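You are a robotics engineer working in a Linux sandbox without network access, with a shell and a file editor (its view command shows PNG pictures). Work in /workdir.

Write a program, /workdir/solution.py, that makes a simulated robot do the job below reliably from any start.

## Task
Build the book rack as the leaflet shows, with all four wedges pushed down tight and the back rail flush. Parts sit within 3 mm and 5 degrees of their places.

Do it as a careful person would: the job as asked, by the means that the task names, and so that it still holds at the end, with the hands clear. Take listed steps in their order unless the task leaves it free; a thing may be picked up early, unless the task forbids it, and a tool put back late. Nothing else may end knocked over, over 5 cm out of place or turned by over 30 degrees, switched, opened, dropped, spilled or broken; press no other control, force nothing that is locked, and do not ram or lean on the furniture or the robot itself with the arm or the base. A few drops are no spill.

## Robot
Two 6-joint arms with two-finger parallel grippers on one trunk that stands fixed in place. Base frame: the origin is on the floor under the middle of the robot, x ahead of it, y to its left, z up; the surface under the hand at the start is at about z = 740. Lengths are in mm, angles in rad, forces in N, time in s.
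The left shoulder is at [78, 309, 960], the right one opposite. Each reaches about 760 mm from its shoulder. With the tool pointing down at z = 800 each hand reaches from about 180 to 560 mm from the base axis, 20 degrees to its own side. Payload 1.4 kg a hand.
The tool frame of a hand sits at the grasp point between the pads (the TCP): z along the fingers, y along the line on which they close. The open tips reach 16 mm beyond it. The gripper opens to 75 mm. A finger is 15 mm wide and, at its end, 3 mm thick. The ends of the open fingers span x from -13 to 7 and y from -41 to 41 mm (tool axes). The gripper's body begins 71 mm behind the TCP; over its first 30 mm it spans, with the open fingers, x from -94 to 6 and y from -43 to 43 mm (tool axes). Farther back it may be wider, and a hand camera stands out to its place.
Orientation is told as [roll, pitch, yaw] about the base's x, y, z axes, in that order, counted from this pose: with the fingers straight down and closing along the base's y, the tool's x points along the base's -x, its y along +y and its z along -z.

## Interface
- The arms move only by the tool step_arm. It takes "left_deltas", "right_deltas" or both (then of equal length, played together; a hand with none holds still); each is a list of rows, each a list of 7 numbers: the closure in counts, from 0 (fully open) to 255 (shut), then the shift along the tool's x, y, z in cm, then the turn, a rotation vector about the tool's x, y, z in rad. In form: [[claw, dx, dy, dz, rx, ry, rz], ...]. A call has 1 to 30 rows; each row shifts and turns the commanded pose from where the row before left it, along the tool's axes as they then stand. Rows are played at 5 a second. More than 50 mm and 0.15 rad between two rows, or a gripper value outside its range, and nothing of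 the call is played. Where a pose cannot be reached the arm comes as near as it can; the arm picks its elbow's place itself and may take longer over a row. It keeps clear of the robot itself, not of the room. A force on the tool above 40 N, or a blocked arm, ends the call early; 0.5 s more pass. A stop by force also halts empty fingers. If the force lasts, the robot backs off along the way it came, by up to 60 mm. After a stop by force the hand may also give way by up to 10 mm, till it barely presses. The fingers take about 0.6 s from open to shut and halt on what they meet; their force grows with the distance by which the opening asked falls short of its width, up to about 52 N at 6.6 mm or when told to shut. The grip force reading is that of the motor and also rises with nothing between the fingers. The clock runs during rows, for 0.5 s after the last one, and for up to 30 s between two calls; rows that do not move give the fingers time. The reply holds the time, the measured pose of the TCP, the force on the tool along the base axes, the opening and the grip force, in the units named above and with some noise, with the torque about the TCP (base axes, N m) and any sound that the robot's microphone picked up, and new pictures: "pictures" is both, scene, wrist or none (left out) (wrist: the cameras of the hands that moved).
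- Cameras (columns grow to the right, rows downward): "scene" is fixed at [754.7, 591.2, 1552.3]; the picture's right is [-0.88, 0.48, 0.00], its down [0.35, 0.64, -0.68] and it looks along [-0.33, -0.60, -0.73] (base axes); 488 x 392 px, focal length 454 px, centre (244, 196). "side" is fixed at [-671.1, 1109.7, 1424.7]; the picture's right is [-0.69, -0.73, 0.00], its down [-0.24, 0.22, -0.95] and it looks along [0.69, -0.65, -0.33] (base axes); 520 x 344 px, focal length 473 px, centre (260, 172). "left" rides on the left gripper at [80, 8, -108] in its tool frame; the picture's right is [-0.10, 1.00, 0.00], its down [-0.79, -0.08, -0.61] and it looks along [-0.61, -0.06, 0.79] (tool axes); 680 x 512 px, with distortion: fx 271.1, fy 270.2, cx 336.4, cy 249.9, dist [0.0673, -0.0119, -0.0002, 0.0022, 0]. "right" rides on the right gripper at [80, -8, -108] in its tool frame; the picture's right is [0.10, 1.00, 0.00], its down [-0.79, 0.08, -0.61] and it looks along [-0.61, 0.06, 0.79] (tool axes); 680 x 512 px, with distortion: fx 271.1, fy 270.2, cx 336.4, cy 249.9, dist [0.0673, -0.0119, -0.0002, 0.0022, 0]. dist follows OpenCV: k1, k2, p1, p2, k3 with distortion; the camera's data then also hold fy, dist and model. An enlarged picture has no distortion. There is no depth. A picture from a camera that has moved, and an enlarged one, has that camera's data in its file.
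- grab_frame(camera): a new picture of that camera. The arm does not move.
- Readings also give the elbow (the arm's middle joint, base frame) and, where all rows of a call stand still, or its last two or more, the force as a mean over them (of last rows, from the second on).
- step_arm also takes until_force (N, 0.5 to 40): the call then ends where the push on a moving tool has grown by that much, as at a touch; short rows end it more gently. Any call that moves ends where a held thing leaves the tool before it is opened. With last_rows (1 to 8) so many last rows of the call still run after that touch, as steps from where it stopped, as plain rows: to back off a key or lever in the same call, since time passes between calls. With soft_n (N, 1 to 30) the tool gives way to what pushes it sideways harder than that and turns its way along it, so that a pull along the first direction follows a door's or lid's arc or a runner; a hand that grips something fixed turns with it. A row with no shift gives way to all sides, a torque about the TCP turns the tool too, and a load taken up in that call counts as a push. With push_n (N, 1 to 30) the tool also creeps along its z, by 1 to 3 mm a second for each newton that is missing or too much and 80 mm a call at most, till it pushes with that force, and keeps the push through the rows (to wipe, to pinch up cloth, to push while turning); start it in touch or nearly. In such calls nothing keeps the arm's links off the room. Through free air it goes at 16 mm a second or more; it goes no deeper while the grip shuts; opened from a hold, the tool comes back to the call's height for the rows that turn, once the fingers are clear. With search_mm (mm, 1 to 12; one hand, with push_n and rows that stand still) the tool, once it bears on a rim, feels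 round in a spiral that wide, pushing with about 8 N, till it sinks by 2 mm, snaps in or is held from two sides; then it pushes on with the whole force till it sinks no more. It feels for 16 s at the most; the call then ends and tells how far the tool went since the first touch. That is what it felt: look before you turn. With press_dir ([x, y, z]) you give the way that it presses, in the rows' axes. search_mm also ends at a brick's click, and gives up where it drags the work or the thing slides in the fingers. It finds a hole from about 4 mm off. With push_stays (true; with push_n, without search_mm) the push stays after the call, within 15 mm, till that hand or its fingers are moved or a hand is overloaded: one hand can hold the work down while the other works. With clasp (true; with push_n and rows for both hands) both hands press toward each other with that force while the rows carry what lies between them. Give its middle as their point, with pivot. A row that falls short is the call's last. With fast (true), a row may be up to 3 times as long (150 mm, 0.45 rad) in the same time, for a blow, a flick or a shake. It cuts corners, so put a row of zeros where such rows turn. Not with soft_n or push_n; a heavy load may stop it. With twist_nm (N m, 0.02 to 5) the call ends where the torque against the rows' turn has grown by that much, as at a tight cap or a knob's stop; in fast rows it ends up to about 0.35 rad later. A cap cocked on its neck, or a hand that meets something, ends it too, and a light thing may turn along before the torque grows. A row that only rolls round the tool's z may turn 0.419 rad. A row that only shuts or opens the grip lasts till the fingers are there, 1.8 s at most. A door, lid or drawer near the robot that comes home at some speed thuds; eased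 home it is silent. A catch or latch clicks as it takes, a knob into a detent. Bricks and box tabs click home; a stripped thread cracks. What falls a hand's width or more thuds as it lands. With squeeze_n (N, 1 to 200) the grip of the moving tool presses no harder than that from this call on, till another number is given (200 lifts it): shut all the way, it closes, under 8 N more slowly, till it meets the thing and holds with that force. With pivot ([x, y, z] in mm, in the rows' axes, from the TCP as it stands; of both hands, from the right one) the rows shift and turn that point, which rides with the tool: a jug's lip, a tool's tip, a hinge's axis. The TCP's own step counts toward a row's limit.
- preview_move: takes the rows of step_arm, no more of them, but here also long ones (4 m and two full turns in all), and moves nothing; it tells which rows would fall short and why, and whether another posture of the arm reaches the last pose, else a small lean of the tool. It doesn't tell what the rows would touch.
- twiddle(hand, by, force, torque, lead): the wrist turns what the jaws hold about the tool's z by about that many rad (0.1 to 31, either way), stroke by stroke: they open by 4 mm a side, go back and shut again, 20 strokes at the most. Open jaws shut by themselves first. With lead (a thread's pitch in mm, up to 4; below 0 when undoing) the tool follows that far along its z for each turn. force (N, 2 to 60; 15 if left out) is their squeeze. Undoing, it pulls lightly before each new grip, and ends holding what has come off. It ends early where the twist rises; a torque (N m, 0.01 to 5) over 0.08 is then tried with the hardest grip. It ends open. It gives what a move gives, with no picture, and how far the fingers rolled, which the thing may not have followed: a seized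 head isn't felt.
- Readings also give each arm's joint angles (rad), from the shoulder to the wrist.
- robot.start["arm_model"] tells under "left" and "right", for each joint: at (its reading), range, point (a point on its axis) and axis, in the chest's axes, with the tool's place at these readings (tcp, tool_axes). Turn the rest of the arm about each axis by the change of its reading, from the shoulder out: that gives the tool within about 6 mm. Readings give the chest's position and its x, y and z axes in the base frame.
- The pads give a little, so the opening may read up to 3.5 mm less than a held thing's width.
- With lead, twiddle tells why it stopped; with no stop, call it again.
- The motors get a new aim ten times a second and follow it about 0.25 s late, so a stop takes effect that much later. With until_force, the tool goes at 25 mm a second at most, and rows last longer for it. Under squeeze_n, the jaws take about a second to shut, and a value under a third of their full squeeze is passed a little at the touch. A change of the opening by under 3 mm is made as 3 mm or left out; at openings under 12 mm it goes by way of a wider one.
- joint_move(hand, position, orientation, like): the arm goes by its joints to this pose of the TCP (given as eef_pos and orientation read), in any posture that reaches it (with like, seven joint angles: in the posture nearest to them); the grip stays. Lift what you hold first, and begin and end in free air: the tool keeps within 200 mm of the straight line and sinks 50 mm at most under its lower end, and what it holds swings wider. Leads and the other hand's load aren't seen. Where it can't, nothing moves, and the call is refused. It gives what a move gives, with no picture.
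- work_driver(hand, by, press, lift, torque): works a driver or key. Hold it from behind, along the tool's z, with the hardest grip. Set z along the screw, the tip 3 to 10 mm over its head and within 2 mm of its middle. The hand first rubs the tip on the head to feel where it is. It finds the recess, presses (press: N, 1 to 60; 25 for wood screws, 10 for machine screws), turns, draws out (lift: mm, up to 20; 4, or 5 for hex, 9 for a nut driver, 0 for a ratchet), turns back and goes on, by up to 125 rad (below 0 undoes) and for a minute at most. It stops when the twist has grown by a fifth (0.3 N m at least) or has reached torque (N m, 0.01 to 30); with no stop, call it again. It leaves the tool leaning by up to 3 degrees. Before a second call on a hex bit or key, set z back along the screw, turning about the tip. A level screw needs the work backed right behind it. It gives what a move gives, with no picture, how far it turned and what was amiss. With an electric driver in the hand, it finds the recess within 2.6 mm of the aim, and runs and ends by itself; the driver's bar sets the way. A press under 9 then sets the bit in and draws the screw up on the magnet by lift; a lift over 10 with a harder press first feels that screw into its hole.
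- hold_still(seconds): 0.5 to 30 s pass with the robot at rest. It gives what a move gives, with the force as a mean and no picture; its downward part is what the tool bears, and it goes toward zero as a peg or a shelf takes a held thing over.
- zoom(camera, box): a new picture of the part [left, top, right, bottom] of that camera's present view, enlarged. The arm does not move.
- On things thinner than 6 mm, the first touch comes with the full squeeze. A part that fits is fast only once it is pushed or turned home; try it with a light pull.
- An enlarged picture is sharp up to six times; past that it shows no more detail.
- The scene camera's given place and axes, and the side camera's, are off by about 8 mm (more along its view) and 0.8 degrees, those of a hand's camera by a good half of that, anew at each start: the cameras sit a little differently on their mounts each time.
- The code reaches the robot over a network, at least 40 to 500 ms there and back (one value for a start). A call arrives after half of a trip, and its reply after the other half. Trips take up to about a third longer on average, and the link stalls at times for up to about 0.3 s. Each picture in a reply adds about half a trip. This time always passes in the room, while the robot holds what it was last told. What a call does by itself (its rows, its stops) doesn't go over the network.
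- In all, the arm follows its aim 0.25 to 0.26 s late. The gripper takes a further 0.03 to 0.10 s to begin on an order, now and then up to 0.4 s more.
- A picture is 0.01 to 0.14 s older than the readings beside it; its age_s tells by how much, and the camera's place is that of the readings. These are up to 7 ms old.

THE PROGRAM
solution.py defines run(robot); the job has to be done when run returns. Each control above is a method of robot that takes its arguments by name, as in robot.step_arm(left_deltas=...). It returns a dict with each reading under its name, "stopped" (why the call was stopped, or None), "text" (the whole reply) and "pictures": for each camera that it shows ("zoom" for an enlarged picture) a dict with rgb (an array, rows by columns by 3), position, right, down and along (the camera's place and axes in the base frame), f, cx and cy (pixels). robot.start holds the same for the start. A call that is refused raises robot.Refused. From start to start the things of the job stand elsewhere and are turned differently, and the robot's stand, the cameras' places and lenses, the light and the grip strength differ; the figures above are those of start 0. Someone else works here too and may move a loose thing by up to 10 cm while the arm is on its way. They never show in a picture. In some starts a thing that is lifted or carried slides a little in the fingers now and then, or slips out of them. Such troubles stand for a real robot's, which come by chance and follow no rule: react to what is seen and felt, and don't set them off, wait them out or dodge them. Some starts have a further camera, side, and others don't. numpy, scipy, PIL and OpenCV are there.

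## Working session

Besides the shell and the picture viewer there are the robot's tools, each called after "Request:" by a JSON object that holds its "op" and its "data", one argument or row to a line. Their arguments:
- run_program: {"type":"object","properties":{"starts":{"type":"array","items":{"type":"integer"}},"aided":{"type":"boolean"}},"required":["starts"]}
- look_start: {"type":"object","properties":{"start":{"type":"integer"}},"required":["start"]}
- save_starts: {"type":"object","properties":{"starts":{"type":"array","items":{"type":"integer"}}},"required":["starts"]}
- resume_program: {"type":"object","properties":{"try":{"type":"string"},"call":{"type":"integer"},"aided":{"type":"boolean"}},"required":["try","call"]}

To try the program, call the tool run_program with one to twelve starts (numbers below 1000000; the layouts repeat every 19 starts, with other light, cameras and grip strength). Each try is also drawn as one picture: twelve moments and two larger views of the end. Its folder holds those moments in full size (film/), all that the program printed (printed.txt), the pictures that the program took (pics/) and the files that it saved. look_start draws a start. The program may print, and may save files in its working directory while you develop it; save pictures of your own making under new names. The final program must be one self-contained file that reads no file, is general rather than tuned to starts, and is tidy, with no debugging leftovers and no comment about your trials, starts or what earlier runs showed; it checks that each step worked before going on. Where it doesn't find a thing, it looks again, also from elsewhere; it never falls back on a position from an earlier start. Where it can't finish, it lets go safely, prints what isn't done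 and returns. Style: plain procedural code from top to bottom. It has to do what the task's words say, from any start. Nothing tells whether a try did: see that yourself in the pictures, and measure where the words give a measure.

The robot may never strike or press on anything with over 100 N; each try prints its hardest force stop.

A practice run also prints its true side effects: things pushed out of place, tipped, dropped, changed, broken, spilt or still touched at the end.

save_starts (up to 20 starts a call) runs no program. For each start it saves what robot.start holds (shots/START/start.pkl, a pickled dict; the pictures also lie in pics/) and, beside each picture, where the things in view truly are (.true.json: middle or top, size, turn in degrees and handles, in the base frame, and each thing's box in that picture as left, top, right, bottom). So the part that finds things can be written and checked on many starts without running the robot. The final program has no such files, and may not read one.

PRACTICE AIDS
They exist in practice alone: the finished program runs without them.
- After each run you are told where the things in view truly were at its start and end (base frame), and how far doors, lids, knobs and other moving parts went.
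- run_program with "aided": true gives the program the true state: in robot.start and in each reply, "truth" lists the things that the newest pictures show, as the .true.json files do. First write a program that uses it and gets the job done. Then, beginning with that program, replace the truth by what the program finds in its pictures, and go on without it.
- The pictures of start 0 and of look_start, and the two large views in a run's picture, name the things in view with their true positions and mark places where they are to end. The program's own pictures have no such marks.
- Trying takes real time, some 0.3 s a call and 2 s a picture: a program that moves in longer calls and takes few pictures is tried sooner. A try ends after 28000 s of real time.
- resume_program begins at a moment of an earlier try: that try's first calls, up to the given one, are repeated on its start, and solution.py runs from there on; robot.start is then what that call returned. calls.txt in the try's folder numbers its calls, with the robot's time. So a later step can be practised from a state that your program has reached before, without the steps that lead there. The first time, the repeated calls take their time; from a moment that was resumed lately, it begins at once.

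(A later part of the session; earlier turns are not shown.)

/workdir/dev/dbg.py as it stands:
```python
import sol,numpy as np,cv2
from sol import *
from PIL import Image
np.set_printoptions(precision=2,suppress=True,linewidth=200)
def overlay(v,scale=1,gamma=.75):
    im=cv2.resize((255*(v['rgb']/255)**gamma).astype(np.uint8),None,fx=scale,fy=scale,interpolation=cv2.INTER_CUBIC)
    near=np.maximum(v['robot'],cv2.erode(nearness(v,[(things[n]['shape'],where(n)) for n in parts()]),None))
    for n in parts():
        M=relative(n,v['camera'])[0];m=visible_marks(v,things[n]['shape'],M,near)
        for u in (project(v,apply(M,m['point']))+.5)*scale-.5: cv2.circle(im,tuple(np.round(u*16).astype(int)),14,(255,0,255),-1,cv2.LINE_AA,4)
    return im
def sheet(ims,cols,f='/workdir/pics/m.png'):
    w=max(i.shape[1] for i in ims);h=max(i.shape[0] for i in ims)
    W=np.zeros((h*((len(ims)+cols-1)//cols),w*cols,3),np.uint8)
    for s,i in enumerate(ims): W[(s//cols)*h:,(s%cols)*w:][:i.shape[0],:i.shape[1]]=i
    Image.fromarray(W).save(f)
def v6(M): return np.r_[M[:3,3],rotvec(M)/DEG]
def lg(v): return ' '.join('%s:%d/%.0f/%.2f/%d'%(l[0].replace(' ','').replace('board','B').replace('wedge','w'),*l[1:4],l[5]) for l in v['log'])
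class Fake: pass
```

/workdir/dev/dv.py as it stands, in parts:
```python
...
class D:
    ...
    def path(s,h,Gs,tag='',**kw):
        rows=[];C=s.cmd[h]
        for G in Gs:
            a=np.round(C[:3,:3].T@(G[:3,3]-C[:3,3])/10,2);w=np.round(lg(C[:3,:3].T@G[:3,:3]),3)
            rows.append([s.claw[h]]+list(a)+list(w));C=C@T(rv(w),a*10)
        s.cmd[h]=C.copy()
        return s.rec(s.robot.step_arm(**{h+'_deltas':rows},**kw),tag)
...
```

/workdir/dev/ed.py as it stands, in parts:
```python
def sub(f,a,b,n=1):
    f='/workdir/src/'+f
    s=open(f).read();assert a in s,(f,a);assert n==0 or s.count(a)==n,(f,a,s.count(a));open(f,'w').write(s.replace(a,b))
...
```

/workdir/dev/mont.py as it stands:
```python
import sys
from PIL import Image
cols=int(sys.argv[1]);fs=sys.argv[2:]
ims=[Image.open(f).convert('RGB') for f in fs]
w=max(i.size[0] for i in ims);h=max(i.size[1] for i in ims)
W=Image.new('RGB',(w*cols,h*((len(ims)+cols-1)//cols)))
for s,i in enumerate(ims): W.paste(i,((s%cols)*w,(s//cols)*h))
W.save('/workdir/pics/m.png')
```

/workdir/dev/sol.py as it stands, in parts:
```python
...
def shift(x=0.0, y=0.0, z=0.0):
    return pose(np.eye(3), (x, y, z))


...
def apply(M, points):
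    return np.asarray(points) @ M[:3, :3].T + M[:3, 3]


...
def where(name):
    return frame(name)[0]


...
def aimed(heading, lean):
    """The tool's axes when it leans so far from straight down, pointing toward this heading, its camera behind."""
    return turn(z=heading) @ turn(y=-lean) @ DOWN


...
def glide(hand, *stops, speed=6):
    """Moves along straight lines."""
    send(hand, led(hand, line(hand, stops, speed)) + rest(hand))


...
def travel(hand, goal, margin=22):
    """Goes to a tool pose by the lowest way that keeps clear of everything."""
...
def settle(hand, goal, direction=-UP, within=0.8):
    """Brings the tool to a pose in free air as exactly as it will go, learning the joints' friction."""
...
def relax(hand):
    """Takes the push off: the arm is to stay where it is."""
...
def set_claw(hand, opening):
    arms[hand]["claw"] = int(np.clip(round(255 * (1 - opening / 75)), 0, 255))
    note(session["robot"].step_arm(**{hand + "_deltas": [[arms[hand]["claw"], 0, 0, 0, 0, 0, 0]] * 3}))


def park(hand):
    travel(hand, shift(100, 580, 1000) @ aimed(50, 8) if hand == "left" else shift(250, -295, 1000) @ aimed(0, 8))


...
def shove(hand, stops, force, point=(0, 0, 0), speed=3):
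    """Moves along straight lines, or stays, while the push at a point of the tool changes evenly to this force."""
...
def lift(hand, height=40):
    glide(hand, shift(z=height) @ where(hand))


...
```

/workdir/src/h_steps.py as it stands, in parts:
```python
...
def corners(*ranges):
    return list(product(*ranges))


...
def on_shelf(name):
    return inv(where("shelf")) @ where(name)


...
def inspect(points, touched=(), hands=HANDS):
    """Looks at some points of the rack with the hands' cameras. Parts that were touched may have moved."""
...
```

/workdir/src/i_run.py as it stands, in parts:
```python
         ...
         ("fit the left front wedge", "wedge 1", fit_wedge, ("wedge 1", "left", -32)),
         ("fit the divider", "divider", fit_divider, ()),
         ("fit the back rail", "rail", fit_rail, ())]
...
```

```bash
cd /workdir; cat src/h_*.py; cat dev/hook.py dev/wrap.sh dev/build.sh dev/ed.py
```

```text
# ---------------------------------------------------------------- the steps of the leaflet

def rail_grips(places, rolls=(0,)):
    return [(shift(0, y, 21) @ turn(y=roll) @ aimed(heading, lean), abs(y) / 300 + abs(roll) / 20 + abs(lean - 25) / 100)
            for y in places for heading in (90,) for lean in (10, 25, 40) for roll in rolls]


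def clear_rail():
    """Stands the rail to the right of the stands, out of the way."""
    spots = [where("stands") @ shift(-100, -735, 0) @ turn(z=yaw) for yaw in (90, -90)]
    grips = rail_grips((0, 40, -40, 80, -80), (0, 12, -12, 24, -24))
    if min(apart(spot, where("rail"))[0] for spot in spots) < 40 and not arms["right"]["holds"]:
        return
    hand = take("rail", grips, 12, ["right"])
    lift(hand, 30)
    look(hand)
    spot = min(spots, key=lambda M: strain(hand, grip_for(hand, M)))
    travel(hand, grip_for(hand, shift(z=25) @ spot))
    look(hand)
    settle(hand, grip_for(hand, shift(z=14) @ spot), within=2)
    glide(hand, grip_for(hand, shift(z=-3) @ spot), speed=3)
    leave_on_table(hand)
    lift(hand)
    recheck("rail", hand)
    park(hand)


def shelf_way(goal):
    """Poses along which the shelf slides to the goal, as clear of the stands as can be."""
    start = where("shelf")
    boxes = part_boxes(["shelf"])
    square = pose(goal[:3, :3], start[:3, 3])
    ways = []
    for along in (0.5, 0.75, 1):
        for back in (along, 0.25, 0):
            bend = blend(start, square, along)
            bend[:2, 3] += (goal - start)[:2, 3] * (back, along)
            way = [blend(a, b, share) for a, b in ((start, bend), (bend, goal)) for share in np.arange(1, 7) / 6]
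            ways.append((min(20, *[gap(apply(M, SHELF["dots"]), boxes) + 3 * (i < 2) for i, M in enumerate(way)]), -len(ways), way))
    return max(ways, key=lambda option: option[:2])[2]


def place_shelf():
    """Step 1: slides the shelf by a tenon to where both hands can work on it."""
    grips = [(shift(x, 140 * end, 41) @ turn(y=roll) @ aimed(heading * end, lean), abs(roll) / 12 + abs(lean - 25) / 100 + (heading > 0) / 4)
             for x in (-32, 32) for end in (1, -1) for heading in (-90, 90) for lean in (10, 25, 40) for roll in (0, 12, -12, 24, -24)]
    goal = where("stands") @ shift(-166, -376, 0)
    for _ in range(5):
        if apart(goal, where("shelf"))[1] > 90:
            reverse("shelf")
        distance, angle = apart(goal, where("shelf"))
        session["dev"]("shelf off", distance, angle)  # DEV
        room = min(gap(apply(where("shelf") @ shift(y=y), BOARD["dots"]), [(STANDS["boxes"], where("stands"))]) for y in (-176, 176))
        if distance < 12 and angle < 3 and room > 9:
            return
        hand = take("shelf", grips, 28, later=shelf_way(goal)[5::6])
        tow(hand, *[grip_for(hand, M) for M in shelf_way(goal)], speed=10)
        session["dev"]("dragged", v6(inv(goal) @ where("shelf")))  # DEV
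        leave_on_table(hand)
        lift(hand)
        recheck("shelf", hand)
        park(hand)
    raise Trouble("the shelf is not where it can be worked on")


def corners(*ranges):
    return list(product(*ranges))


def above(name, place):
    """How far the highest corner of a part stands above where it would be at this place on the shelf."""
    dots = things[name]["shape"]["dots"]
    return np.max((apply(on_shelf(name), dots) - apply(place, dots))[:, 2])


def on_shelf(name):
    return inv(where("shelf")) @ where(name)


def held_to(hand, place):
    """The tool pose that puts the held part at this place on the shelf."""
    return grip_for(hand, where("shelf") @ place)


def inspect(points, touched=(), hands=HANDS):
    """Looks at some points of the rack with the hands' cameras. Parts that were touched may have moved."""
    for name in touched:
        doubt(name, things[name]["play"])
    fits = [look(hand, apply(where("shelf"), points), touched) for hand in hands]
    for name in ("shelf", *touched):
        seen = [fit[name] for fit in fits if fit[name] is not None]
        if seen and max(seen) < GOOD_FIT:
            raise Trouble("the %s is not where it was" % name)


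def start_board(hand, joint):
    """Brings the held end board onto the ends of the tenons, with the other hand watching."""
    name, s, aside = hand + " board", SIDE[hand], 0.0
    lift(hand, 30)
    travel(hand, held_to(hand, shift(0, s * 178, 20)))
    watch(OTHER[hand], apply(where("shelf"), (0, s * 145, 45)), s * 75, 100)
    inspect(joint, [name])
    for _ in range(6):
        settle(hand, held_to(hand, shift(aside, s * 169, 4)), within=1.3)
        inspect(joint)
        session["dev"]("hover", v6(on_shelf(name)))  # DEV
        way = [held_to(hand, shift(aside + x, s * y, -2)) for x, y in ((0, 167), (0, 157), (2.5, 153), (-2.5, 149), (0, 144))]
        shove(hand, way, where("shelf")[:3, :3] @ (0, -s, -1.5), apply(things[name]["pose"], (0, 0, 20)), 2.5)
        relax(hand)
        inspect(joint, ["shelf"])
        session["dev"]("in", v6(on_shelf(name)))  # DEV
        if on_tenons(name):
            return
        aside = np.clip(aside - 0.6 * on_shelf(name)[0, 3], -3, 3)
        glide(hand, held_to(hand, shift(aside, s * 172, 8)))
    raise Trouble("the %s does not go onto the tenons" % name)


def on_tenons(name):
    x, y, z = on_shelf(name)[:3, 3]
    return abs(x) < 5 and abs(y) < 159 and z < 5


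def fit_board(hand):
    """Step 2: slides an end board over the tenons, up to the shoulder."""
    name, s = hand + " board", SIDE[hand]
    grips = [(shift(-3, 0, 75) @ aimed(0, lean), abs(lean - 25) / 50) for lean in (10, 18, 25, 32, 40)]
    joint = corners((-75, 75), (s * 80, s * 175), (0, 125))
    if not any(on_tenons(side + " board") for side in HANDS):
        place_shelf()
    take(name, grips, 15, [hand], [where("shelf") @ shift(y=s * y) for y in (117, 175)])
    if not on_tenons(name):
        start_board(hand, joint)
    for _ in range(3):
        tow(hand, held_to(hand, shift(0, s * 113, 0)), speed=4)
        things["shelf"]["pose"] = where("shelf") @ shift(y=s * min(0, s * on_shelf(name)[1, 3] - 117.5))
        inspect(joint, ["shelf"])
        session["dev"]("home", v6(on_shelf(name)))  # DEV
        if s * on_shelf(name)[1, 3] < 118.7:
            break
    release(hand, "shelf", shift(y=on_shelf(name)[1, 3]), spread(0.7, 1, 0.2, 0.5, 0.2, 0.7), about(shift(z=39), spread(0.3, 0.4, 0.1, 1, 0.1, 0.4)))
    lift(hand)
    inspect(joint, ["shelf", name])
    session["dev"]("left", v6(on_shelf(name)))  # DEV
    if s * on_shelf(name)[1, 3] > 119.5:
        raise Trouble("the %s is not up to the shoulder" % name)
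    park(OTHER[hand])
    park(hand)


WEDGE_GRIP = shift(0, 7.5, 63) @ aimed(-90, 40)


def wedge_place(x, end, out, height, lean=4):
    """A wedge's pose on the shelf with its tip so far out from the middle and so high, leaning away from the board."""
    return shift(x, end * out, height) @ turn(z=90 - 90 * end) @ turn(x=-lean)


def ease_in(hand, mouth, corner, tilt, points, heading=None, back=2.5, hover=6, depth=12, force=2):
    """Works the held part into a tight opening: tilted, one corner first, over to the walls beside it, then straight down.

    mouth is the part's place on the shelf when that corner is level with the rim. With a heading, the other hand watches from there."""
    name, corner = arms[hand]["holds"], np.array(corner, float)
    toward = np.sign(corner) * (1, 1, 0)

    def tool(share, aside, height):
        return held_to(hand, shift(z=height) @ mouth @ shift(*corner - aside * toward) @ turn(*share * np.array(tilt)) @ shift(*-corner))

    travel(hand, tool(1, back + 1.5, hover + 12))
    watchers = [hand]
    if heading is not None:
        watchers.append(OTHER[hand])
        watch(OTHER[hand], apply(where("shelf"), np.mean(points, 0)), heading, 120)
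    inspect(points, (), watchers)
    for _ in range(6):
        settle(hand, tool(1, back, hover), within=1.3)
        inspect(points, (), watchers)
        session["dev"]("hover", v6(inv(tool(1, back, hover)) @ where(hand)), v6(inv(mouth) @ on_shelf(name)))  # DEV
        sideways, point = 2 * (where("shelf") @ mouth)[:3, :3] @ toward / norm(toward), apply(things[name]["pose"], corner)
        shove(hand, [tool(1, back, hover - 8), tool(1, back, -2)], -force * UP, point, 2)
        if session.get("slow"): inspect(points, (), watchers); session["dev"]("down", v6(inv(mouth) @ on_shelf(name)))  # DEV
        shove(hand, [tool(1, 0, -3)], sideways - 2 * UP, point, 0.7)
        if session.get("slow"): inspect(points, (), watchers); session["dev"]("wall", v6(inv(mouth) @ on_shelf(name)))  # DEV
        shove(hand, [tool(0, 0, -5)], sideways - 2 * UP, point)
        if session.get("slow"): inspect(points, (), watchers); session["dev"]("straight", v6(inv(mouth) @ on_shelf(name)))  # DEV
        shove(hand, [tool(0, 0.3, -depth)], -(force + 1) * UP, point)
        inspect(points, ["shelf"], watchers)
        session["dev"]("in", v6(inv(mouth) @ on_shelf(name)))  # DEV
        if above(name, mouth) < -5:
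            return
        relax(hand)
        glide(hand, tool(0, 1, hover + 4), tool(1, back, hover + 6))
    raise Trouble("the %s does not go in" % name)


def bear_down(hand, name, force, point):
    """Pushes a gripped part straight down at one of its points."""
    relax(hand)
    shove(hand, [], -force * UP, apply(relative(name, hand)[0], point))
    session["dev"]("bear", force, session["robot"].last[hand + "_ft_force"])  # DEV
    relax(hand)


def stand_wedge(hand, taker):
    """Stands the held wedge on its tip on the shelf, where the taker can get the right grip on it."""
    name, options = arms[hand]["holds"], []
    for x, y, yaw in corners((-35, 0, 35), (-60, -30, 30, 60), range(0, 360, 15)):
        M = where("shelf") @ shift(x, y, 39) @ turn(z=yaw)
        for other in (M @ WEDGE_GRIP, M @ turn(z=180) @ WEDGE_GRIP):
            options.append((max(strain(hand, grip_for(hand, M)), strain(taker, other)) + abs(x) / 200, M, other))
    boxes = part_boxes([name])
    for cost, M, other in sorted(options, key=lambda option: option[0])[:60]:
        room = [clearance(h, joints_for(h, shift(z=20 * (h == hand)) @ tool), 34, boxes) for h, tool in ((hand, grip_for(hand, M)), (taker, other))]
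        if cost < 1.1 and min(room) > 15:
            break
    else:
        raise Trouble("there is no place to hand the %s over" % name)
    spot = inv(where("shelf")) @ M
    session["dev"]("station", cost, v6(spot))  # DEV
    points = apply(spot, corners((-50, 50), (-50, 50), (0, 90)))
    travel(hand, held_to(hand, shift(z=25) @ spot))
    inspect(points, [name], [hand])
    settle(hand, held_to(hand, shift(z=8) @ spot), within=1.3)
    inspect(points, (), [hand])
    shove(hand, [held_to(hand, shift(z=-2) @ spot)], -1 * UP, speed=2)
    inspect(points, (), [hand])
    session["dev"]("stood", v6(inv(spot) @ on_shelf(name)))  # DEV
    here = on_shelf(name)
    release(hand, "shelf", shift(*here[:2, 3], 39) @ turn(z=yaw_of(here)), spread(1.5, 1.5, 0.1, 0.1, 0.1, 2), spread(1, 1, 0, 0, 0, 2))
    lift(hand)
    inspect(points, (), [hand])
    park(hand)


def fetch_wedge(name, hand):
    """Gets a wedge into a hand, gripped so that the fingers will clear the end board."""
    if things[name]["parent"] == OTHER[hand] or (things[name]["parent"] != hand and not ranked_grips(name, [(WEDGE_GRIP, 0)], 34, [hand])):
        carrier = take(name, [(shift(0, 3, 66) @ aimed(-90, lean), abs(lean - 25) / 100) for lean in (0, 12, 25, 40)], 10)
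        lift(carrier)
        stand_wedge(carrier, hand)
    take(name, [(WEDGE_GRIP, 0)], 10, [hand])
    lift(hand)


def fit_wedge(name, hand, x):
    """Step 3: puts a wedge through a tenon, lets it settle, grips it anew and pushes it down tight."""
    end = SIDE[hand]
    points = corners((-60, 60), (120 * end, 160 * end), (10, 115))
    fetch_wedge(name, hand)
    mouth = wedge_place(x, end, 129.5, 39, 5)
    side = min((1, -1), key=lambda side: strain(hand, held_to(hand, mouth @ turn(y=8 * side))))
    ease_in(hand, mouth, (5 * side, -4.5, 0), (-2, 8 * side, 0), points, depth=18)
    release(hand, "shelf", wedge_place(x, end, 129.5, 7), spread(0.3, 0.2, 3, 0.3, 0.7, 0.7), spread(0, 0.2, 2, 0.3, 0, 0))
    inspect(points, (), [hand])
    session["dev"]("dropped", v6(on_shelf(name)))  # DEV
    for force in (17, 21, 25):
        glide(hand, where(name) @ shift(y=1) @ WEDGE_GRIP, speed=3)
        set_claw(hand, 0)
        bear_down(hand, name, force, (0, 15, 30))
        set_claw(hand, 28)
        glide(hand, where(name) @ shift(0, 2, 25) @ WEDGE_GRIP)
        inspect(points, ["shelf", name, hand + " board"], [hand])
        session["dev"]("pressed", force, v6(on_shelf(name)))  # DEV
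        if on_shelf(name)[2, 3] < 6.2:
            lift(hand, 20)
            return park(hand)
    raise Trouble("the %s does not go down" % name)


def fit_divider():
    """Step 4: sets the divider's tab into the slot of the shelf."""
    hand, seat = "right", shift(z=28)
    points = corners((-70, 70), (-40, 40), (20, 125))
    take("divider", [(shift(0, 0, 55) @ aimed(0, lean), abs(lean - 20) / 50) for lean in (10, 20, 30, 40)], 12, [hand], [where("shelf") @ seat])
    lift(hand)
    ease_in(hand, shift(z=39), (-25, 6, 0), (-8, -7, 0), points, -60, depth=11)
    bear_down(hand, "divider", 8, (0, 0, 11))
    release(hand, "shelf", seat, spread(0.4, 0.3, 1, 0.5, 0.5, 0.6), spread(0.2, 0.2, 1, 0.5, 1, 0.3))
    lift(hand, 55)
    inspect(points, ["shelf", "divider", "left board", "right board"])
    session["dev"]("divider", v6(on_shelf("divider")), v6(on_shelf("left board")), v6(on_shelf("right board")))  # DEV
    if above("divider", seat) > 2.5:
        raise Trouble("the divider is not down on the shelf")
    park(OTHER[hand])
    park(hand)


def fit_rail():
    """Step 5: lets the rail down over the boards, slides it back into their notches and pushes it flush."""
    hand, seat = "right", shift(49, 0, 92)
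    points = corners((25, 70), (-145, 145), (80, 150))
    take("rail", rail_grips((-60,)), 12, [hand], [where("shelf") @ seat])
    lift(hand)
    ease_in(hand, shift(z=13.5) @ seat, (6, 0, 14.5), (0, 10, 0), points, -45, back=7, hover=20, depth=14, force=4)
    bear_down(hand, "rail", 10, (0, -20, 14))
    release(hand, "shelf", seat, spread(0.6, 0.6, 1.5, 0.7, 2, 0.3), spread(0.2, 0.2, 1, 0.5, 1, 0.1))
    lift(hand)
    inspect(points, ["shelf", "rail", "left board", "right board"])
    session["dev"]("rail", v6(on_shelf("rail")), above("rail", seat))  # DEV
    if above("rail", seat) > 2.5:
        raise Trouble("the rail is not flush")
    park(OTHER[hand])
    park(hand)


"""dev harness: logs, overlays, checkpoints"""
import sys,pickle,time,os,traceback,copy
import sol,dbg,numpy as np,cv2
from sol import *
from dbg import v6,lg
class Rec:
    def __init__(s,robot,n=0): s.robot=robot;s.start=robot.start;s.n=n;s.t=0;s.pics=0;s.last=robot.start;s.log=[]
    def __getattr__(s,k):
        f=getattr(s.robot,k)
        if k=='Refused' or not callable(f): return f
        def g(**kw):
            r=f(**kw);s.n+=1;s.t=r.get('t',s.t);s.pics+=len(r.get('pictures',{}))
            if 't' in r:
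                s.last=r;s.log.append((s.n,k,kw,{a:b for a,b in r.items() if a not in('pictures','text')},{h:dict(c=arms[h]['command'],aim=arms[h]['aim']) for h in arms}))
            if r.get('stopped'): dev('STOPPED',k,r['stopped'])
            for a,b in r.items():
                if 'sound' in a.lower() or 'hear' in a.lower() or 'micro' in a.lower(): dev('SOUND',a,b)
            if 'truth' in r: s.truth=r['truth']
            return r
        return g
R=None;T0=time.time()
def dev(*a):
    with open('dev.txt','a') as f: print('%d %.0f'%(R.n,R.t),*[round(x,2) if isinstance(x,float) else (np.array(x) if isinstance(x,tuple) else x) for x in a],file=f)
def state(): return copy.deepcopy((things,arms,{k:v for k,v in session.items() if k not in('robot','view','dev','checkpoint')}))
def restore(st):
    st=copy.deepcopy(st)
    things.clear();things.update(st[0]);arms.clear();arms.update(st[1]);session.update(st[2])
    for n,t in things.items():
        if t['shape'] is not None: t['shape']=SH(n)
def SH(n): return sol.KIT[n][0] if n in sol.KIT else {'shelf':sol.SHELF,'rail':sol.RAIL,'stands':sol.STANDS}[n]
def slim():
    st=({n:dict(t,shape=None if t['shape'] is None else 1) for n,t in things.items()},arms,{k:v for k,v in session.items() if k not in('robot','view','dev','checkpoint')})
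    return copy.deepcopy(st)
def checkpoint(tag=''):
    os.makedirs('ck',exist_ok=True);pickle.dump(slim(),open('ck/%04d.pkl'%R.n,'wb'));dev('CHECKPOINT',tag,'real %.0f'%(time.time()-T0))
def install(robot,ck=None):
    global R
    R=Rec(robot,int(os.path.basename(ck)[:4]) if ck else 0);session['dev']=dev;session['checkpoint']=checkpoint;os.makedirs('ov',exist_ok=True)
    ph,ma,fi=sol.photograph,sol.match_all,sol.find
    def save(v):
        cv2.imwrite('ov/%04d.jpg'%R.n,dbg.overlay(v)[...,::-1],[1,88]);dev('see',v['camera'],lg(v));v['log']=[]
    def keep(v): pickle.dump((slim(),v['camera'],v['K'],cv2.imencode('.png',v['rgb'])[1]),open('ov/%04d.pkl'%R.n,'wb'))
    def match_all(v,*a,**k): keep(v);r=ma(v,*a,**k);save(v);return r
    def find(v,*a,**k): keep(v);r=fi(v,*a,**k);save(v);return r
    sol.match_all,sol.find=match_all,find
    if ck:
        restore(pickle.load(open(ck,'rb')));session['robot']=R
    return R
def finish():
    pickle.dump(R.log,open('log.pkl','wb'));print('calls',R.n,'pics',R.pics,'t',R.t,'real %.0f'%(time.time()-T0))
# wrap.sh [run ck first]
cd /workdir; sh dev/build.sh
if [ -z "$1" ]; then A="hook.install(robot);begin(hook.R);first=0"; else A="hook.install(robot,'/workdir/runs/$1/ck/$(printf %04d $2).pkl');first=$3"; fi
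cat > solution.py <<G
import sys
sys.path.insert(0,'/workdir/dev')
import sol,hook
from sol import *
def run(robot):
    $A
    $4
    try: work(first)
    finally: hook.finish()
G
cd /workdir/src && cat [a-z]_*.py > /workdir/dev/sol.py && cat >> /workdir/dev/sol.py <<'F'
def v6(M): return np.r_[M[:3,3],rotvec(M)/DEG]
F
def sub(f,a,b,n=1):
    f='/workdir/src/'+f
    s=open(f).read();assert a in s,(f,a);assert n==0 or s.count(a)==n,(f,a,s.count(a));open(f,'w').write(s.replace(a,b))
def fn(f,name,new):
    """replace top-level function"""
    import re
    f='/workdir/src/'+f
    s=open(f).read();m=re.search(r'^def %s\(.*?(?=^\S|\Z)'%name,s[:],re.S|re.M)
    i=s.index('def %s('%name);i=re.search(r'^def %s\('%name,s,re.M).start();m=re.search(r'\n\n\n(?=\S)|\n*\Z',s[i:]);j=i+m.start()
    open(f,'w').write(s[:i]+new.strip('\n')+s[j:] if new.strip() else s[:i]+s[j:].lstrip('\n'))
def add(f,new):
    f='/workdir/src/'+f
    s=open(f).read().rstrip('\n');open(f,'w').write(s+'\n\n\n'+new.strip('\n')+'\n\n\n')
```

```bash
cd /workdir/runs; for d in 028_*; do echo $d; grep ' left \[\| divider \[\| home ' $d/dev.txt | grep -v 'see\|settle' | cut -c1-200; done
```

```text
028_start100
90 206 home [  0.37 118.99   0.32  -1.22  -0.    -0.41]
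95 212 home [  0.39 117.78   0.3    1.    -0.06   0.07]
100 218 left [  0.47 118.86   0.14   0.21  -0.19   0.16]
133 296 home [  -0.13 -118.64   -0.73   -1.29    0.96   -0.25]
138 302 left [   0.39 -118.1     0.04   -0.14   -0.18   -0.13]
370 841 divider [ 0.89 -0.09 28.44  0.13 -0.3   0.34] [ -0.35 118.53   0.24   1.47  -0.08   0.05] [   0.6  -119.25    0.36   -2.06   -0.15   -0.36]
028_start102
94 201 home [  0.65 127.1    0.24  -0.17  -0.06   0.  ]
99 206 home [  0.48 121.67   0.33   0.97  -0.01   0.35]
104 210 home [  0.58 118.28   0.3    0.8   -0.11   0.56]
109 215 left [  0.19 118.21   0.16   0.09  -0.22   0.35]
157 303 home [   0.17 -117.43    0.29    0.34    0.06   -0.14]
162 308 left [   0.67 -117.89    0.02   -0.01   -0.2    -0.09]
389 791 divider [ 0.45 -0.1  28.56 -0.22 -0.44 -0.06] [ -0.42 118.98   0.36   1.69  -0.18   0.08] [   0.68 -119.35    0.36   -1.91   -0.16   -0.02]
028_start104
111 314 home [  0.18 128.17   0.18  -0.62   0.01  -1.57]
116 321 home [  0.17 128.64   0.31   1.15  -0.06  -0.63]
123 331 home [  0.29 126.76   0.26  -0.14   0.03  -0.81]
128 340 left [  0.47 128.     0.05   0.35  -0.02  -0.05]
155 416 home [ -1.55 116.19   0.14  -0.74   0.91   1.4 ]
160 425 left [ -0.23 116.14  -0.46  -1.66   0.06   0.21]
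196 517 home [   0.87 -123.65    0.24    0.9     0.06    0.21]
201 524 home [   0.75 -118.45    0.18   -1.06    0.     -0.02]
206 532 left [   0.41 -118.33    0.07    0.02   -0.22   -0.15]
437 1142 divider [ 0.4   0.49 28.29  0.03 -0.35  0.33] [ -0.02 118.29   0.07   1.17  -0.18   0.1 ] [   0.29 -119.26    0.19   -2.12   -0.24   -0.08]
028_start112
96 216 home [  0.74 119.42   0.12   1.15  -0.07   0.25]
103 222 home [  0.52 118.5    0.14  -1.05   0.08   0.39]
108 228 left [  0.91 117.63  -0.31  -1.1   -0.06  -0.09]
142 305 home [  -1.28 -118.65   -0.88   -1.49    1.86   -0.17]
147 310 left [   0.45 -118.58    0.09   -0.04   -0.15   -0.32]
378 813 divider [ 0.91 -0.06 28.34  0.24 -0.46  0.11] [  0.71 118.93   0.25   1.78  -0.21  -0.13] [   0.67 -119.41    0.25   -1.92   -0.17   -0.35]
028_start113
119 348 home [  0.65 125.86   0.47   0.15  -0.06   0.2 ]
124 355 home [  0.53 118.27   0.56   0.99  -0.15   0.19]
129 362 left [  0.31 118.17   0.26  -0.04  -0.27   0.12]
163 446 home [  -0.37 -118.12    0.51   -1.13    0.21   -0.21]
168 454 left [   0.7  -118.57    0.06    0.07   -0.23   -0.12]
387 1000 divider [ 0.79 -0.21 28.46 -0.27 -0.49  0.2 ] [  0.34 118.82   0.34   1.42  -0.21  -0.12] [   0.7  -119.27    0.34   -1.92   -0.22   -0.17]
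028_start115
93 202 home [  0.72 121.43   0.39   0.01  -0.02   0.12]
98 207 home [  0.15 118.12   0.36   1.07  -0.16   0.04]
103 212 left [ -0.1  118.39   0.27  -0.02  -0.15   0.27]
133 274 home [   0.93 -117.89   -0.36   -0.58   -0.01   -0.1 ]
138 279 left [   0.64 -118.33    0.03    0.07   -0.2    -0.09]
365 749 divider [ 0.71 -0.31 28.57 -0.1  -0.17  0.41] [ -0.29 118.84   0.41   1.7   -0.11   0.06] [   0.51 -119.18    0.32   -2.     -0.09   -0.23]
028_start116
139 348 home [  0.33 132.49   0.38   1.2   -0.14  -0.69]
145 355 home [  0.3  117.82   0.48   0.97  -0.09   0.2 ]
150 362 left [  0.34 117.82   0.26  -0.26  -0.2    0.23]
183 438 home [   1.02 -132.6     0.28   -0.27    0.09   -0.16]
190 447 home [   0.85 -117.75    0.33    0.58    0.13   -0.13]
195 453 left [   0.67 -117.66    0.17    0.05   -0.22   -0.04]
415 965 divider [ 0.83 -0.13 28.49  0.08 -0.34  0.61] [ -0.08 119.43   0.32   1.92  -0.17   0.06] [   0.63 -119.14    0.48   -2.08   -0.16   -0.43]
028_start117
95 207 home [  0.36 127.8    0.75   1.13  -0.36   0.14]
102 214 home [  0.24 125.27   1.    -0.34  -0.09  -0.76]
109 221 home [  0.4  116.57   0.87  -0.57  -0.19  -0.48]
114 228 left [  0.43 118.74  -0.27   0.24  -0.06   0.37]
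149 304 home [   0.38 -117.69    0.42    0.35    0.03    0.02]
154 310 left [   0.74 -117.49    0.07    0.13   -0.23    0.02]
390 835 divider [ 0.57 -0.25 28.47 -0.11 -0.25  0.38] [  0.02 118.72   0.27   1.65  -0.19   0.15] [   0.65 -119.3     0.35   -2.17   -0.22   -0.34]
028_start120
93 221 home [  0.64 128.59   0.51  -0.58  -0.14   0.1 ]
98 227 home [ -0.04 118.58   0.56   1.    -0.14   0.24]
103 235 left [ -0.15 118.61   0.25  -0.01  -0.25   0.19]
138 320 home [   0.31 -126.53    0.23    0.8    -0.01    0.32]
143 326 home [   0.54 -118.33    0.22   -1.24   -0.03   -0.18]
148 333 left [   0.56 -118.5     0.1     0.06   -0.23   -0.11]
385 913 divider [ 0.84  0.05 28.6   0.23 -0.45  0.6 ] [  0.5  118.7    0.43   1.62  -0.21   0.06] [   0.33 -118.91    0.37   -1.53   -0.03   -0.26]
```

```bash
cd /workdir; grep CHECK runs/028_start115/dev.txt runs/028_start100/dev.txt runs/028_start116/dev.txt | cut -c1-120; cat > /tmp/e.py <<'E'
import sys; sys.path.insert(0,'/workdir/dev')
from ed import *
sub('h_steps.py','def fit_divider():','''def notch_of(hand):
    """How far out from the middle of the shelf the notch of an end board lies."""
    return SIDE[hand] * apply(on_shelf(hand + " board"), (49, 0, 113))[1]


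def square_boards():
    """The wedges tip the end boards inward. Both hands draw their tops apart till they stand upright again."""
    points = {hand: corners((-70, 70), (80 * SIDE[hand], 155 * SIDE[hand]), (10, 125)) for hand in HANDS}
    upright = {hand: shift(10, 117.5 * SIDE[hand], 103) @ aimed(0, 15) for hand in HANDS}
    for hand in HANDS:
        set_claw(hand, 36)
        travel(hand, shift(z=55) @ where("shelf") @ upright[hand])
        inspect(points[hand], ["shelf", hand + " board"], [hand])
        settle(hand, shift(z=38) @ where("shelf") @ upright[hand], within=1.5)
        glide(hand, where("shelf") @ upright[hand], speed=4)
    session["dev"]("notches before", notch_of("left"), notch_of("right"))  # DEV
    for hand in HANDS:
        set_claw(hand, 0)
        relax(hand)
    for force in (0, 2, 4, 6, 8, 10, 12, 14):
        for hand in HANDS:
            shove(hand, [], where("shelf")[:3, :3] @ (0, SIDE[hand] * force, -3), (0, 0, 8))
        for hand in HANDS:
            inspect(points[hand], ["shelf", hand + " board"], [hand])
        session["dev"]("notches", force, notch_of("left"), notch_of("right"), v6(on_shelf("left board")), v6(on_shelf("right board")), v6(where("shelf")))  # DEV
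    for force in (11, 8, 5, 2):
        for hand in HANDS:
            shove(hand, [], where("shelf")[:3, :3] @ (0, SIDE[hand] * force, -3), (0, 0, 8))
    for hand in HANDS:
        relax(hand)
    for hand in HANDS:
        set_claw(hand, 36)
        lift(hand, 50)
        inspect(points[hand], ["shelf", hand + " board"], [hand])
    session["dev"]("notches after", notch_of("left"), notch_of("right"), v6(on_shelf("left board")), v6(on_shelf("right board")), [v6(on_shelf(n))[2] for n in WEDGES])  # DEV
    for hand in HANDS:
        park(hand)


def fit_divider():''')
sub('i_run.py','''         ("fit the divider",''','''         ("square the end boards", "shelf", square_boards, ()),
         ("fit the divider",''')
E
python3 /tmp/e.py
```

```text
runs/028_start115/dev.txt:19 52 CHECKPOINT find the kit real 59
runs/028_start115/dev.txt:40 97 CHECKPOINT clear the rail away real 120
runs/028_start115/dev.txt:62 145 CHECKPOINT set the shelf in place real 178
runs/028_start115/dev.txt:106 226 CHECKPOINT fit the left end board real 307
runs/028_start115/dev.txt:141 293 CHECKPOINT fit the right end board real 403
runs/028_start115/dev.txt:198 414 CHECKPOINT fit the right back wedge real 566
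runs/028_start115/dev.txt:258 542 CHECKPOINT fit the right front wedge real 744
runs/028_start115/dev.txt:294 612 CHECKPOINT fit the left back wedge real 846
runs/028_start115/dev.txt:329 678 CHECKPOINT fit the left front wedge real 943
runs/028_start115/dev.txt:367 761 CHECKPOINT fit the divider real 1073
runs/028_start115/dev.txt:465 972 CHECKPOINT trouble real 1560
runs/028_start115/dev.txt:565 1202 CHECKPOINT trouble real 2006
runs/028_start115/dev.txt:669 1444 CHECKPOINT trouble real 2470
runs/028_start115/dev.txt:771 1688 CHECKPOINT trouble real 2863
runs/028_start115/dev.txt:778 1712 CHECKPOINT trouble real 2889
runs/028_start115/dev.txt:786 1722 CHECKPOINT trouble real 2900
runs/028_start115/dev.txt:794 1732 CHECKPOINT trouble real 2913
runs/028_start115/dev.txt:802 1742 CHECKPOINT trouble real 2924
runs/028_start100/dev.txt:19 56 CHECKPOINT find the kit real 62
runs/028_start100/dev.txt:40 102 CHECKPOINT clear the rail away real 121
runs/028_start100/dev.txt:59 146 CHECKPOINT set the shelf in place real 179
runs/028_start100/dev.txt:103 234 CHECKPOINT fit the left end board real 302
runs/028_start100/dev.txt:141 317 CHECKPOINT fit the right end board real 410
runs/028_start100/dev.txt:203 471 CHECKPOINT fit the right back wedge real 611
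runs/028_start100/dev.txt:265 620 CHECKPOINT fit the right front wedge real 810
runs/028_start100/dev.txt:299 690 CHECKPOINT fit the left back wedge real 912
runs/028_start100/dev.txt:335 766 CHECKPOINT fit the left front wedge real 1021
runs/028_start100/dev.txt:373 856 CHECKPOINT fit the divider real 1155
runs/028_start100/dev.txt:414 955 CHECKPOINT fit the back rail real 1325
runs/028_start116/dev.txt:19 57 CHECKPOINT find the kit real 59
runs/028_start116/dev.txt:40 106 CHECKPOINT clear the rail away real 124
runs/028_start116/dev.txt:48 126 CHECKPOINT trouble real 149
runs/028_start116/dev.txt:111 292 CHECKPOINT set the shelf in place real 318
runs/028_start116/dev.txt:153 378 CHECKPOINT fit the left end board real 434
runs/028_start116/dev.txt:198 468 CHECKPOINT fit the right end board real 562
runs/028_start116/dev.txt:258 616 CHECKPOINT fit the right back wedge real 757
runs/028_start116/dev.txt:314 753 CHECKPOINT fit the right front wedge real 950
runs/028_start116/dev.txt:348 826 CHECKPOINT fit the left back wedge real 1055
runs/028_start116/dev.txt:382 895 CHECKPOINT fit the left front wedge real 1151
runs/028_start116/dev.txt:417 980 CHECKPOINT fit the divider real 1295
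runs/028_start116/dev.txt:481 1129 CHECKPOINT fit the back rail real 1554
```

```bash
cd /workdir; sh dev/wrap.sh 028_start115 329 9; cat solution.py; sed -n 326,333p runs/028_start115/calls.txt | cut -c1-150
```

```text
import sys
sys.path.insert(0,'/workdir/dev')
import sol,hook
from sol import *
def run(robot):
    hook.install(robot,'/workdir/runs/028_start115/ck/0329.pkl');first=9
    
    try: work(first)
    finally: hook.finish()
326 666.5 s zoom
327 668.8 s step_arm
328 675.7 s step_arm
329 677.5 s step_arm
330 678.9 s step_arm
331 683.3 s step_arm
332 683.4 s grab_frame
333 686.9 s step_arm
```

Request:
{"op": "resume_program", "data": {
  "try": "028_start115",
  "call": 330
}}

```text
start 115: the program ran to its end; ended at 992 s after 153 calls; force stops 0; side effects: none; picture: runs/031_start115/film.png
truly, at the start (base frame, mm): maple shelf middle [554.0, 58.0, 759.0], turned 85.0 degrees; walnut end board middle [565.0, 355.0, 806.0], turned -90.0 degrees; walnut end board middle [565.0, -215.0, 806.0], turned -90.0 degrees; cherry wedge middle [390.0, 360.0, 782.0], turned -90.0 degrees; cherry wedge middle [390.0, 310.0, 782.0], turned -90.0 degrees; cherry wedge middle [390.0, 260.0, 782.0], turned -90.0 degrees; cherry wedge middle [390.0, 210.0, 782.0], turned -90.0 degrees; cherry divider middle [565.0, -285.0, 793.0], turned -90.0 degrees; notched back rail middle [398.0, -60.0, 754.0], turned 91.0 degrees
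truly, at the end (base frame, mm): maple shelf middle [399.0, -21.0, 759.0], turned 90.0 degrees; walnut end board middle [399.0, 96.0, 800.0], turned -90.0 degrees; walnut end board middle [401.0, -139.0, 800.0], turned -90.0 degrees; cherry wedge middle [433.0, -153.0, 784.0], turned 90.0 degrees; cherry wedge middle [368.0, -154.0, 784.0], turned 90.0 degrees; cherry wedge middle [430.0, 112.0, 784.0], turned -90.0 degrees; cherry wedge middle [366.0, 111.0, 784.0], turned -90.0 degrees; cherry divider middle [400.0, -21.0, 814.0], turned -90.0 degrees; notched back rail middle [448.0, -20.0, 846.0], turned 90.0 degrees; cherry cap middle [420.0, 590.0, 749.0], turned -90.0 degrees; notched strip middle [420.0, 700.0, 748.0], turned -90.0 degrees; cherry cap middle [475.0, 590.0, 749.0], turned -90.0 degrees; grooved post middle [420.0, 830.0, 826.0], turned -180.0 degrees
The book rack is built.
calls 482 pics 44 t 991.6 real 1449
```

```bash
cd /workdir; grep -v ' see \| settle ' runs/031_start115/dev.txt | cut -c1-260
```

```text
339 705 notches before 115.5 115.29
347 714 notches 0 116.46 117.59 [  0.01 117.86   0.02   0.69  -0.25  -0.05] [   0.16 -118.03    0.1    -0.24   -0.22   -0.05] [383.14  -5.52 739.71  -0.06   0.06  -0.42]
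351 720 notches 2 117.09 117.8 [  0.11 117.77  -0.13   0.41  -0.18   0.16] [   0.25 -117.85   -0.     -0.08   -0.15   -0.14] [382.91  -5.85 739.71  -0.06   0.06  -0.34]
355 726 notches 4 117.08 117.8 [  0.15 117.79  -0.2    0.44  -0.12   0.18] [   0.37 -117.79   -0.07   -0.07   -0.1    -0.17] [383.05  -5.78 739.71  -0.06   0.06  -0.37]
359 732 notches 6 117.18 117.81 [  0.13 117.75  -0.26   0.38  -0.06   0.21] [   0.52 -117.87   -0.1    -0.11   -0.08   -0.17] [382.92  -5.74 739.71  -0.06   0.07  -0.37]
363 738 notches 8 117.37 117.97 [  0.13 117.66  -0.29   0.24  -0.01   0.21] [   0.59 -117.84   -0.11   -0.02   -0.06   -0.18] [382.67  -5.92 739.71  -0.06   0.07  -0.32]
367 744 notches 10 117.58 118.11 [  0.14 117.55  -0.33   0.07   0.04   0.21] [   0.61 -117.72   -0.15    0.14   -0.02   -0.13] [382.64  -6.   739.72  -0.06   0.07  -0.31]
371 750 notches 12 117.73 118.38 [  0.14 117.56  -0.34   0.01   0.07   0.22] [   0.69 -117.71   -0.15    0.29    0.01   -0.12] [382.76  -5.77 739.72  -0.06   0.07  -0.34]
375 756 notches 14 117.88 118.71 [  0.15 117.54  -0.34  -0.08   0.09   0.22] [   0.7  -117.73   -0.15    0.44    0.01   -0.14] [382.86  -5.75 739.72  -0.05   0.08  -0.38]
391 786 notches after 117.46 117.6 [ -0.09 117.47  -0.5    0.04   0.09   0.09] [   0.42 -118.14   -0.22   -0.33    0.04   -0.12] [np.float64(4.754646254131899), np.float64(4.5962279456248325), np.float64(4.97645396632538), np.float64(4.079266135980561)]
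394 800 CHECKPOINT square the end boards real 1101
394 800 grip divider 0.04 right 0
401 815 grasp error [ 0.31  0.06 -0.53  0.24  0.34 -0.26]
402 817 closed 11.2 [ 0.3   0.16 -0.54  0.14  0.34 -0.2 ]
414 845 hover [-0.49 -0.16  0.53  0.13  0.02 -0.14] [ 2.93 -2.58  9.66 -8.17 -6.98  0.08]
420 856 in [  0.48  -1.15 -10.41  -0.44  -0.09   0.26]
422 861 bear 8 [-2.0, -1.8, 6.1]
428 866 divider [ 0.44 -0.4  28.54 -0.22 -0.23  0.45] [ -0.84 118.19   0.15   0.21  -0.09  -0.01] [   0.64 -118.61   -0.01   -0.29    0.03   -0.24]
430 880 CHECKPOINT fit the divider real 1238
430 880 grip rail 0.2 right 0
437 895 grasp error [-0.62  0.31 -0.48 -0.1  -0.02 -0.11]
438 897 closed 11.6 [-0.86  0.82 -0.47 -0.07  0.03 -0.16]
452 928 hover [ 2.14  0.42 -2.02  0.25  0.25 -0.09] [-9.6  -2.93 21.82 -0.25  9.74 -0.01]
458 941 in [-5.86  3.99 14.11  5.13  1.1  -1.16]
464 953 hover [ 2.27 -0.56  0.75  0.6  -1.9   0.48] [-7.99 -1.16 21.34  1.81  9.65 -0.9 ]
470 966 in [ -0.71   0.51 -12.89   0.08  -0.24   0.16]
472 970 bear 10 [2.1, 1.8, 9.5]
479 978 rail [49.27  0.37 92.41  0.17 -2.41  0.23] 1.07
482 992 CHECKPOINT fit the back rail real 1449
```

```bash
cd /workdir; ls runs/031_start115/ov/04[45]*.jpg; grep -A16 '^449 ' runs/031_start115/dev.txt | cut -c1-330; python3 dev/mont.py 2 runs/031_start115/ov/0451.jpg runs/031_start115/ov/0452.jpg runs/031_start115/ov/0457.jpg runs/031_start115/ov/0458.jpg
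```

```text
runs/031_start115/ov/0446.jpg
runs/031_start115/ov/0447.jpg
runs/031_start115/ov/0451.jpg
runs/031_start115/ov/0452.jpg
runs/031_start115/ov/0457.jpg
runs/031_start115/ov/0458.jpg
449 925 settle right [-0.11 -0.05 -0.6   0.19 -0.16  0.07] [3.71 0.49]
450 928 settle right [ 0.1   0.09  0.18 -0.49 -0.17  0.06] [2.13 0.27]
451 928 see right camera shelf:27/3/1.00/2 rail:142/2/0.91/1 rightB:152/2/0.88/2 leftB:34/0/1.00/3 divider:94/0/0.98/5 stands:45/0/1.00/2 w3:19/1/0.88/3 w4:14/1/1.00/0
452 928 see left camera shelf:149/2/1.00/1 rail:295/1/0.95/1 divider:183/0/0.95/1 rightB:96/0/0.99/1 leftB:139/0/0.96/0 stands:22/0/0.87/0 w2:47/0/0.49/1
452 928 hover [ 2.14  0.42 -2.02  0.25  0.25 -0.09] [-9.6  -2.93 21.82 -0.25  9.74 -0.01]
457 941 see right camera shelf:35/8/0.97/4 rail:142/1/0.47/0 rail:142/20/0.62/4 rail:142/78/0.66/1 MOVED:0/0/0.00/0 rightB:173/4/0.24/16 leftB:23/2/0.93/4 divider:91/0/0.38/2 stands:41/2/1.00/0 w4:17/2/0.55/1
458 941 see left camera shelf:148/3/1.00/2 rail:278/2/0.36/1 rail:278/25/0.95/5 MOVED:0/0/0.00/0 divider:175/0/0.37/0 rightB:77/0/0.53/2 leftB:155/1/0.95/0 stands:17/0/1.00/2 w2:44/0/0.64/1
458 941 in [-5.86  3.99 14.11  5.13  1.1  -1.16]
461 950 settle right [-0.04  0.09 -0.16 -0.22 -0.08  0.2 ] [1.48 0.32]
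462 953 settle right [ 0.05  0.11 -0.27  0.37  0.15 -0.11] [0.49 0.25]
463 953 see right camera shelf:33/4/0.97/2 rail:146/2/0.82/1 rail:146/18/0.92/4 MOVED:0/0/0.00/0 rightB:156/2/0.92/15 leftB:31/0/0.95/7 divider:86/0/0.93/3 stands:32/0/1.00/12 w3:21/1/0.85/0 w4:17/0/1.00/0
464 953 see left camera shelf:149/2/0.98/2 rail:294/1/0.58/8 rail:294/25/0.95/2 MOVED:0/0/0.00/0 divider:183/0/0.84/4 rightB:93/0/0.95/8 leftB:148/0/0.96/0 stands:21/0/1.00/2 w2:47/0/0.52/1
464 953 hover [ 2.27 -0.56  0.75  0.6  -1.9   0.48] [-7.99 -1.16 21.34  1.81  9.65 -0.9 ]
469 966 see right camera shelf:43/14/0.82/1 shelf:43/19/0.86/0 rightB:172/3/0.75/14 rail:133/2/0.58/2 rail:133/16/0.90/1 MOVED:0/0/0.00/0 leftB:20/0/0.79/1 divider:66/0/1.00/2 stands:19/1/1.00/0 w3:40/1/0.85/1 w4:35/0/0.97/1
470 966 see left camera shelf:151/2/1.00/2 rail:230/2/0.96/11 divider:171/0/0.89/4 rightB:81/0/0.96/2 leftB:133/0/0.90/1 stands:26/0/1.00/1 w2:47/0/0.68/1
470 966 in [ -0.71   0.51 -12.89   0.08  -0.24   0.16]
472 970 bear 10 [2.1, 1.8, 9.5]
```

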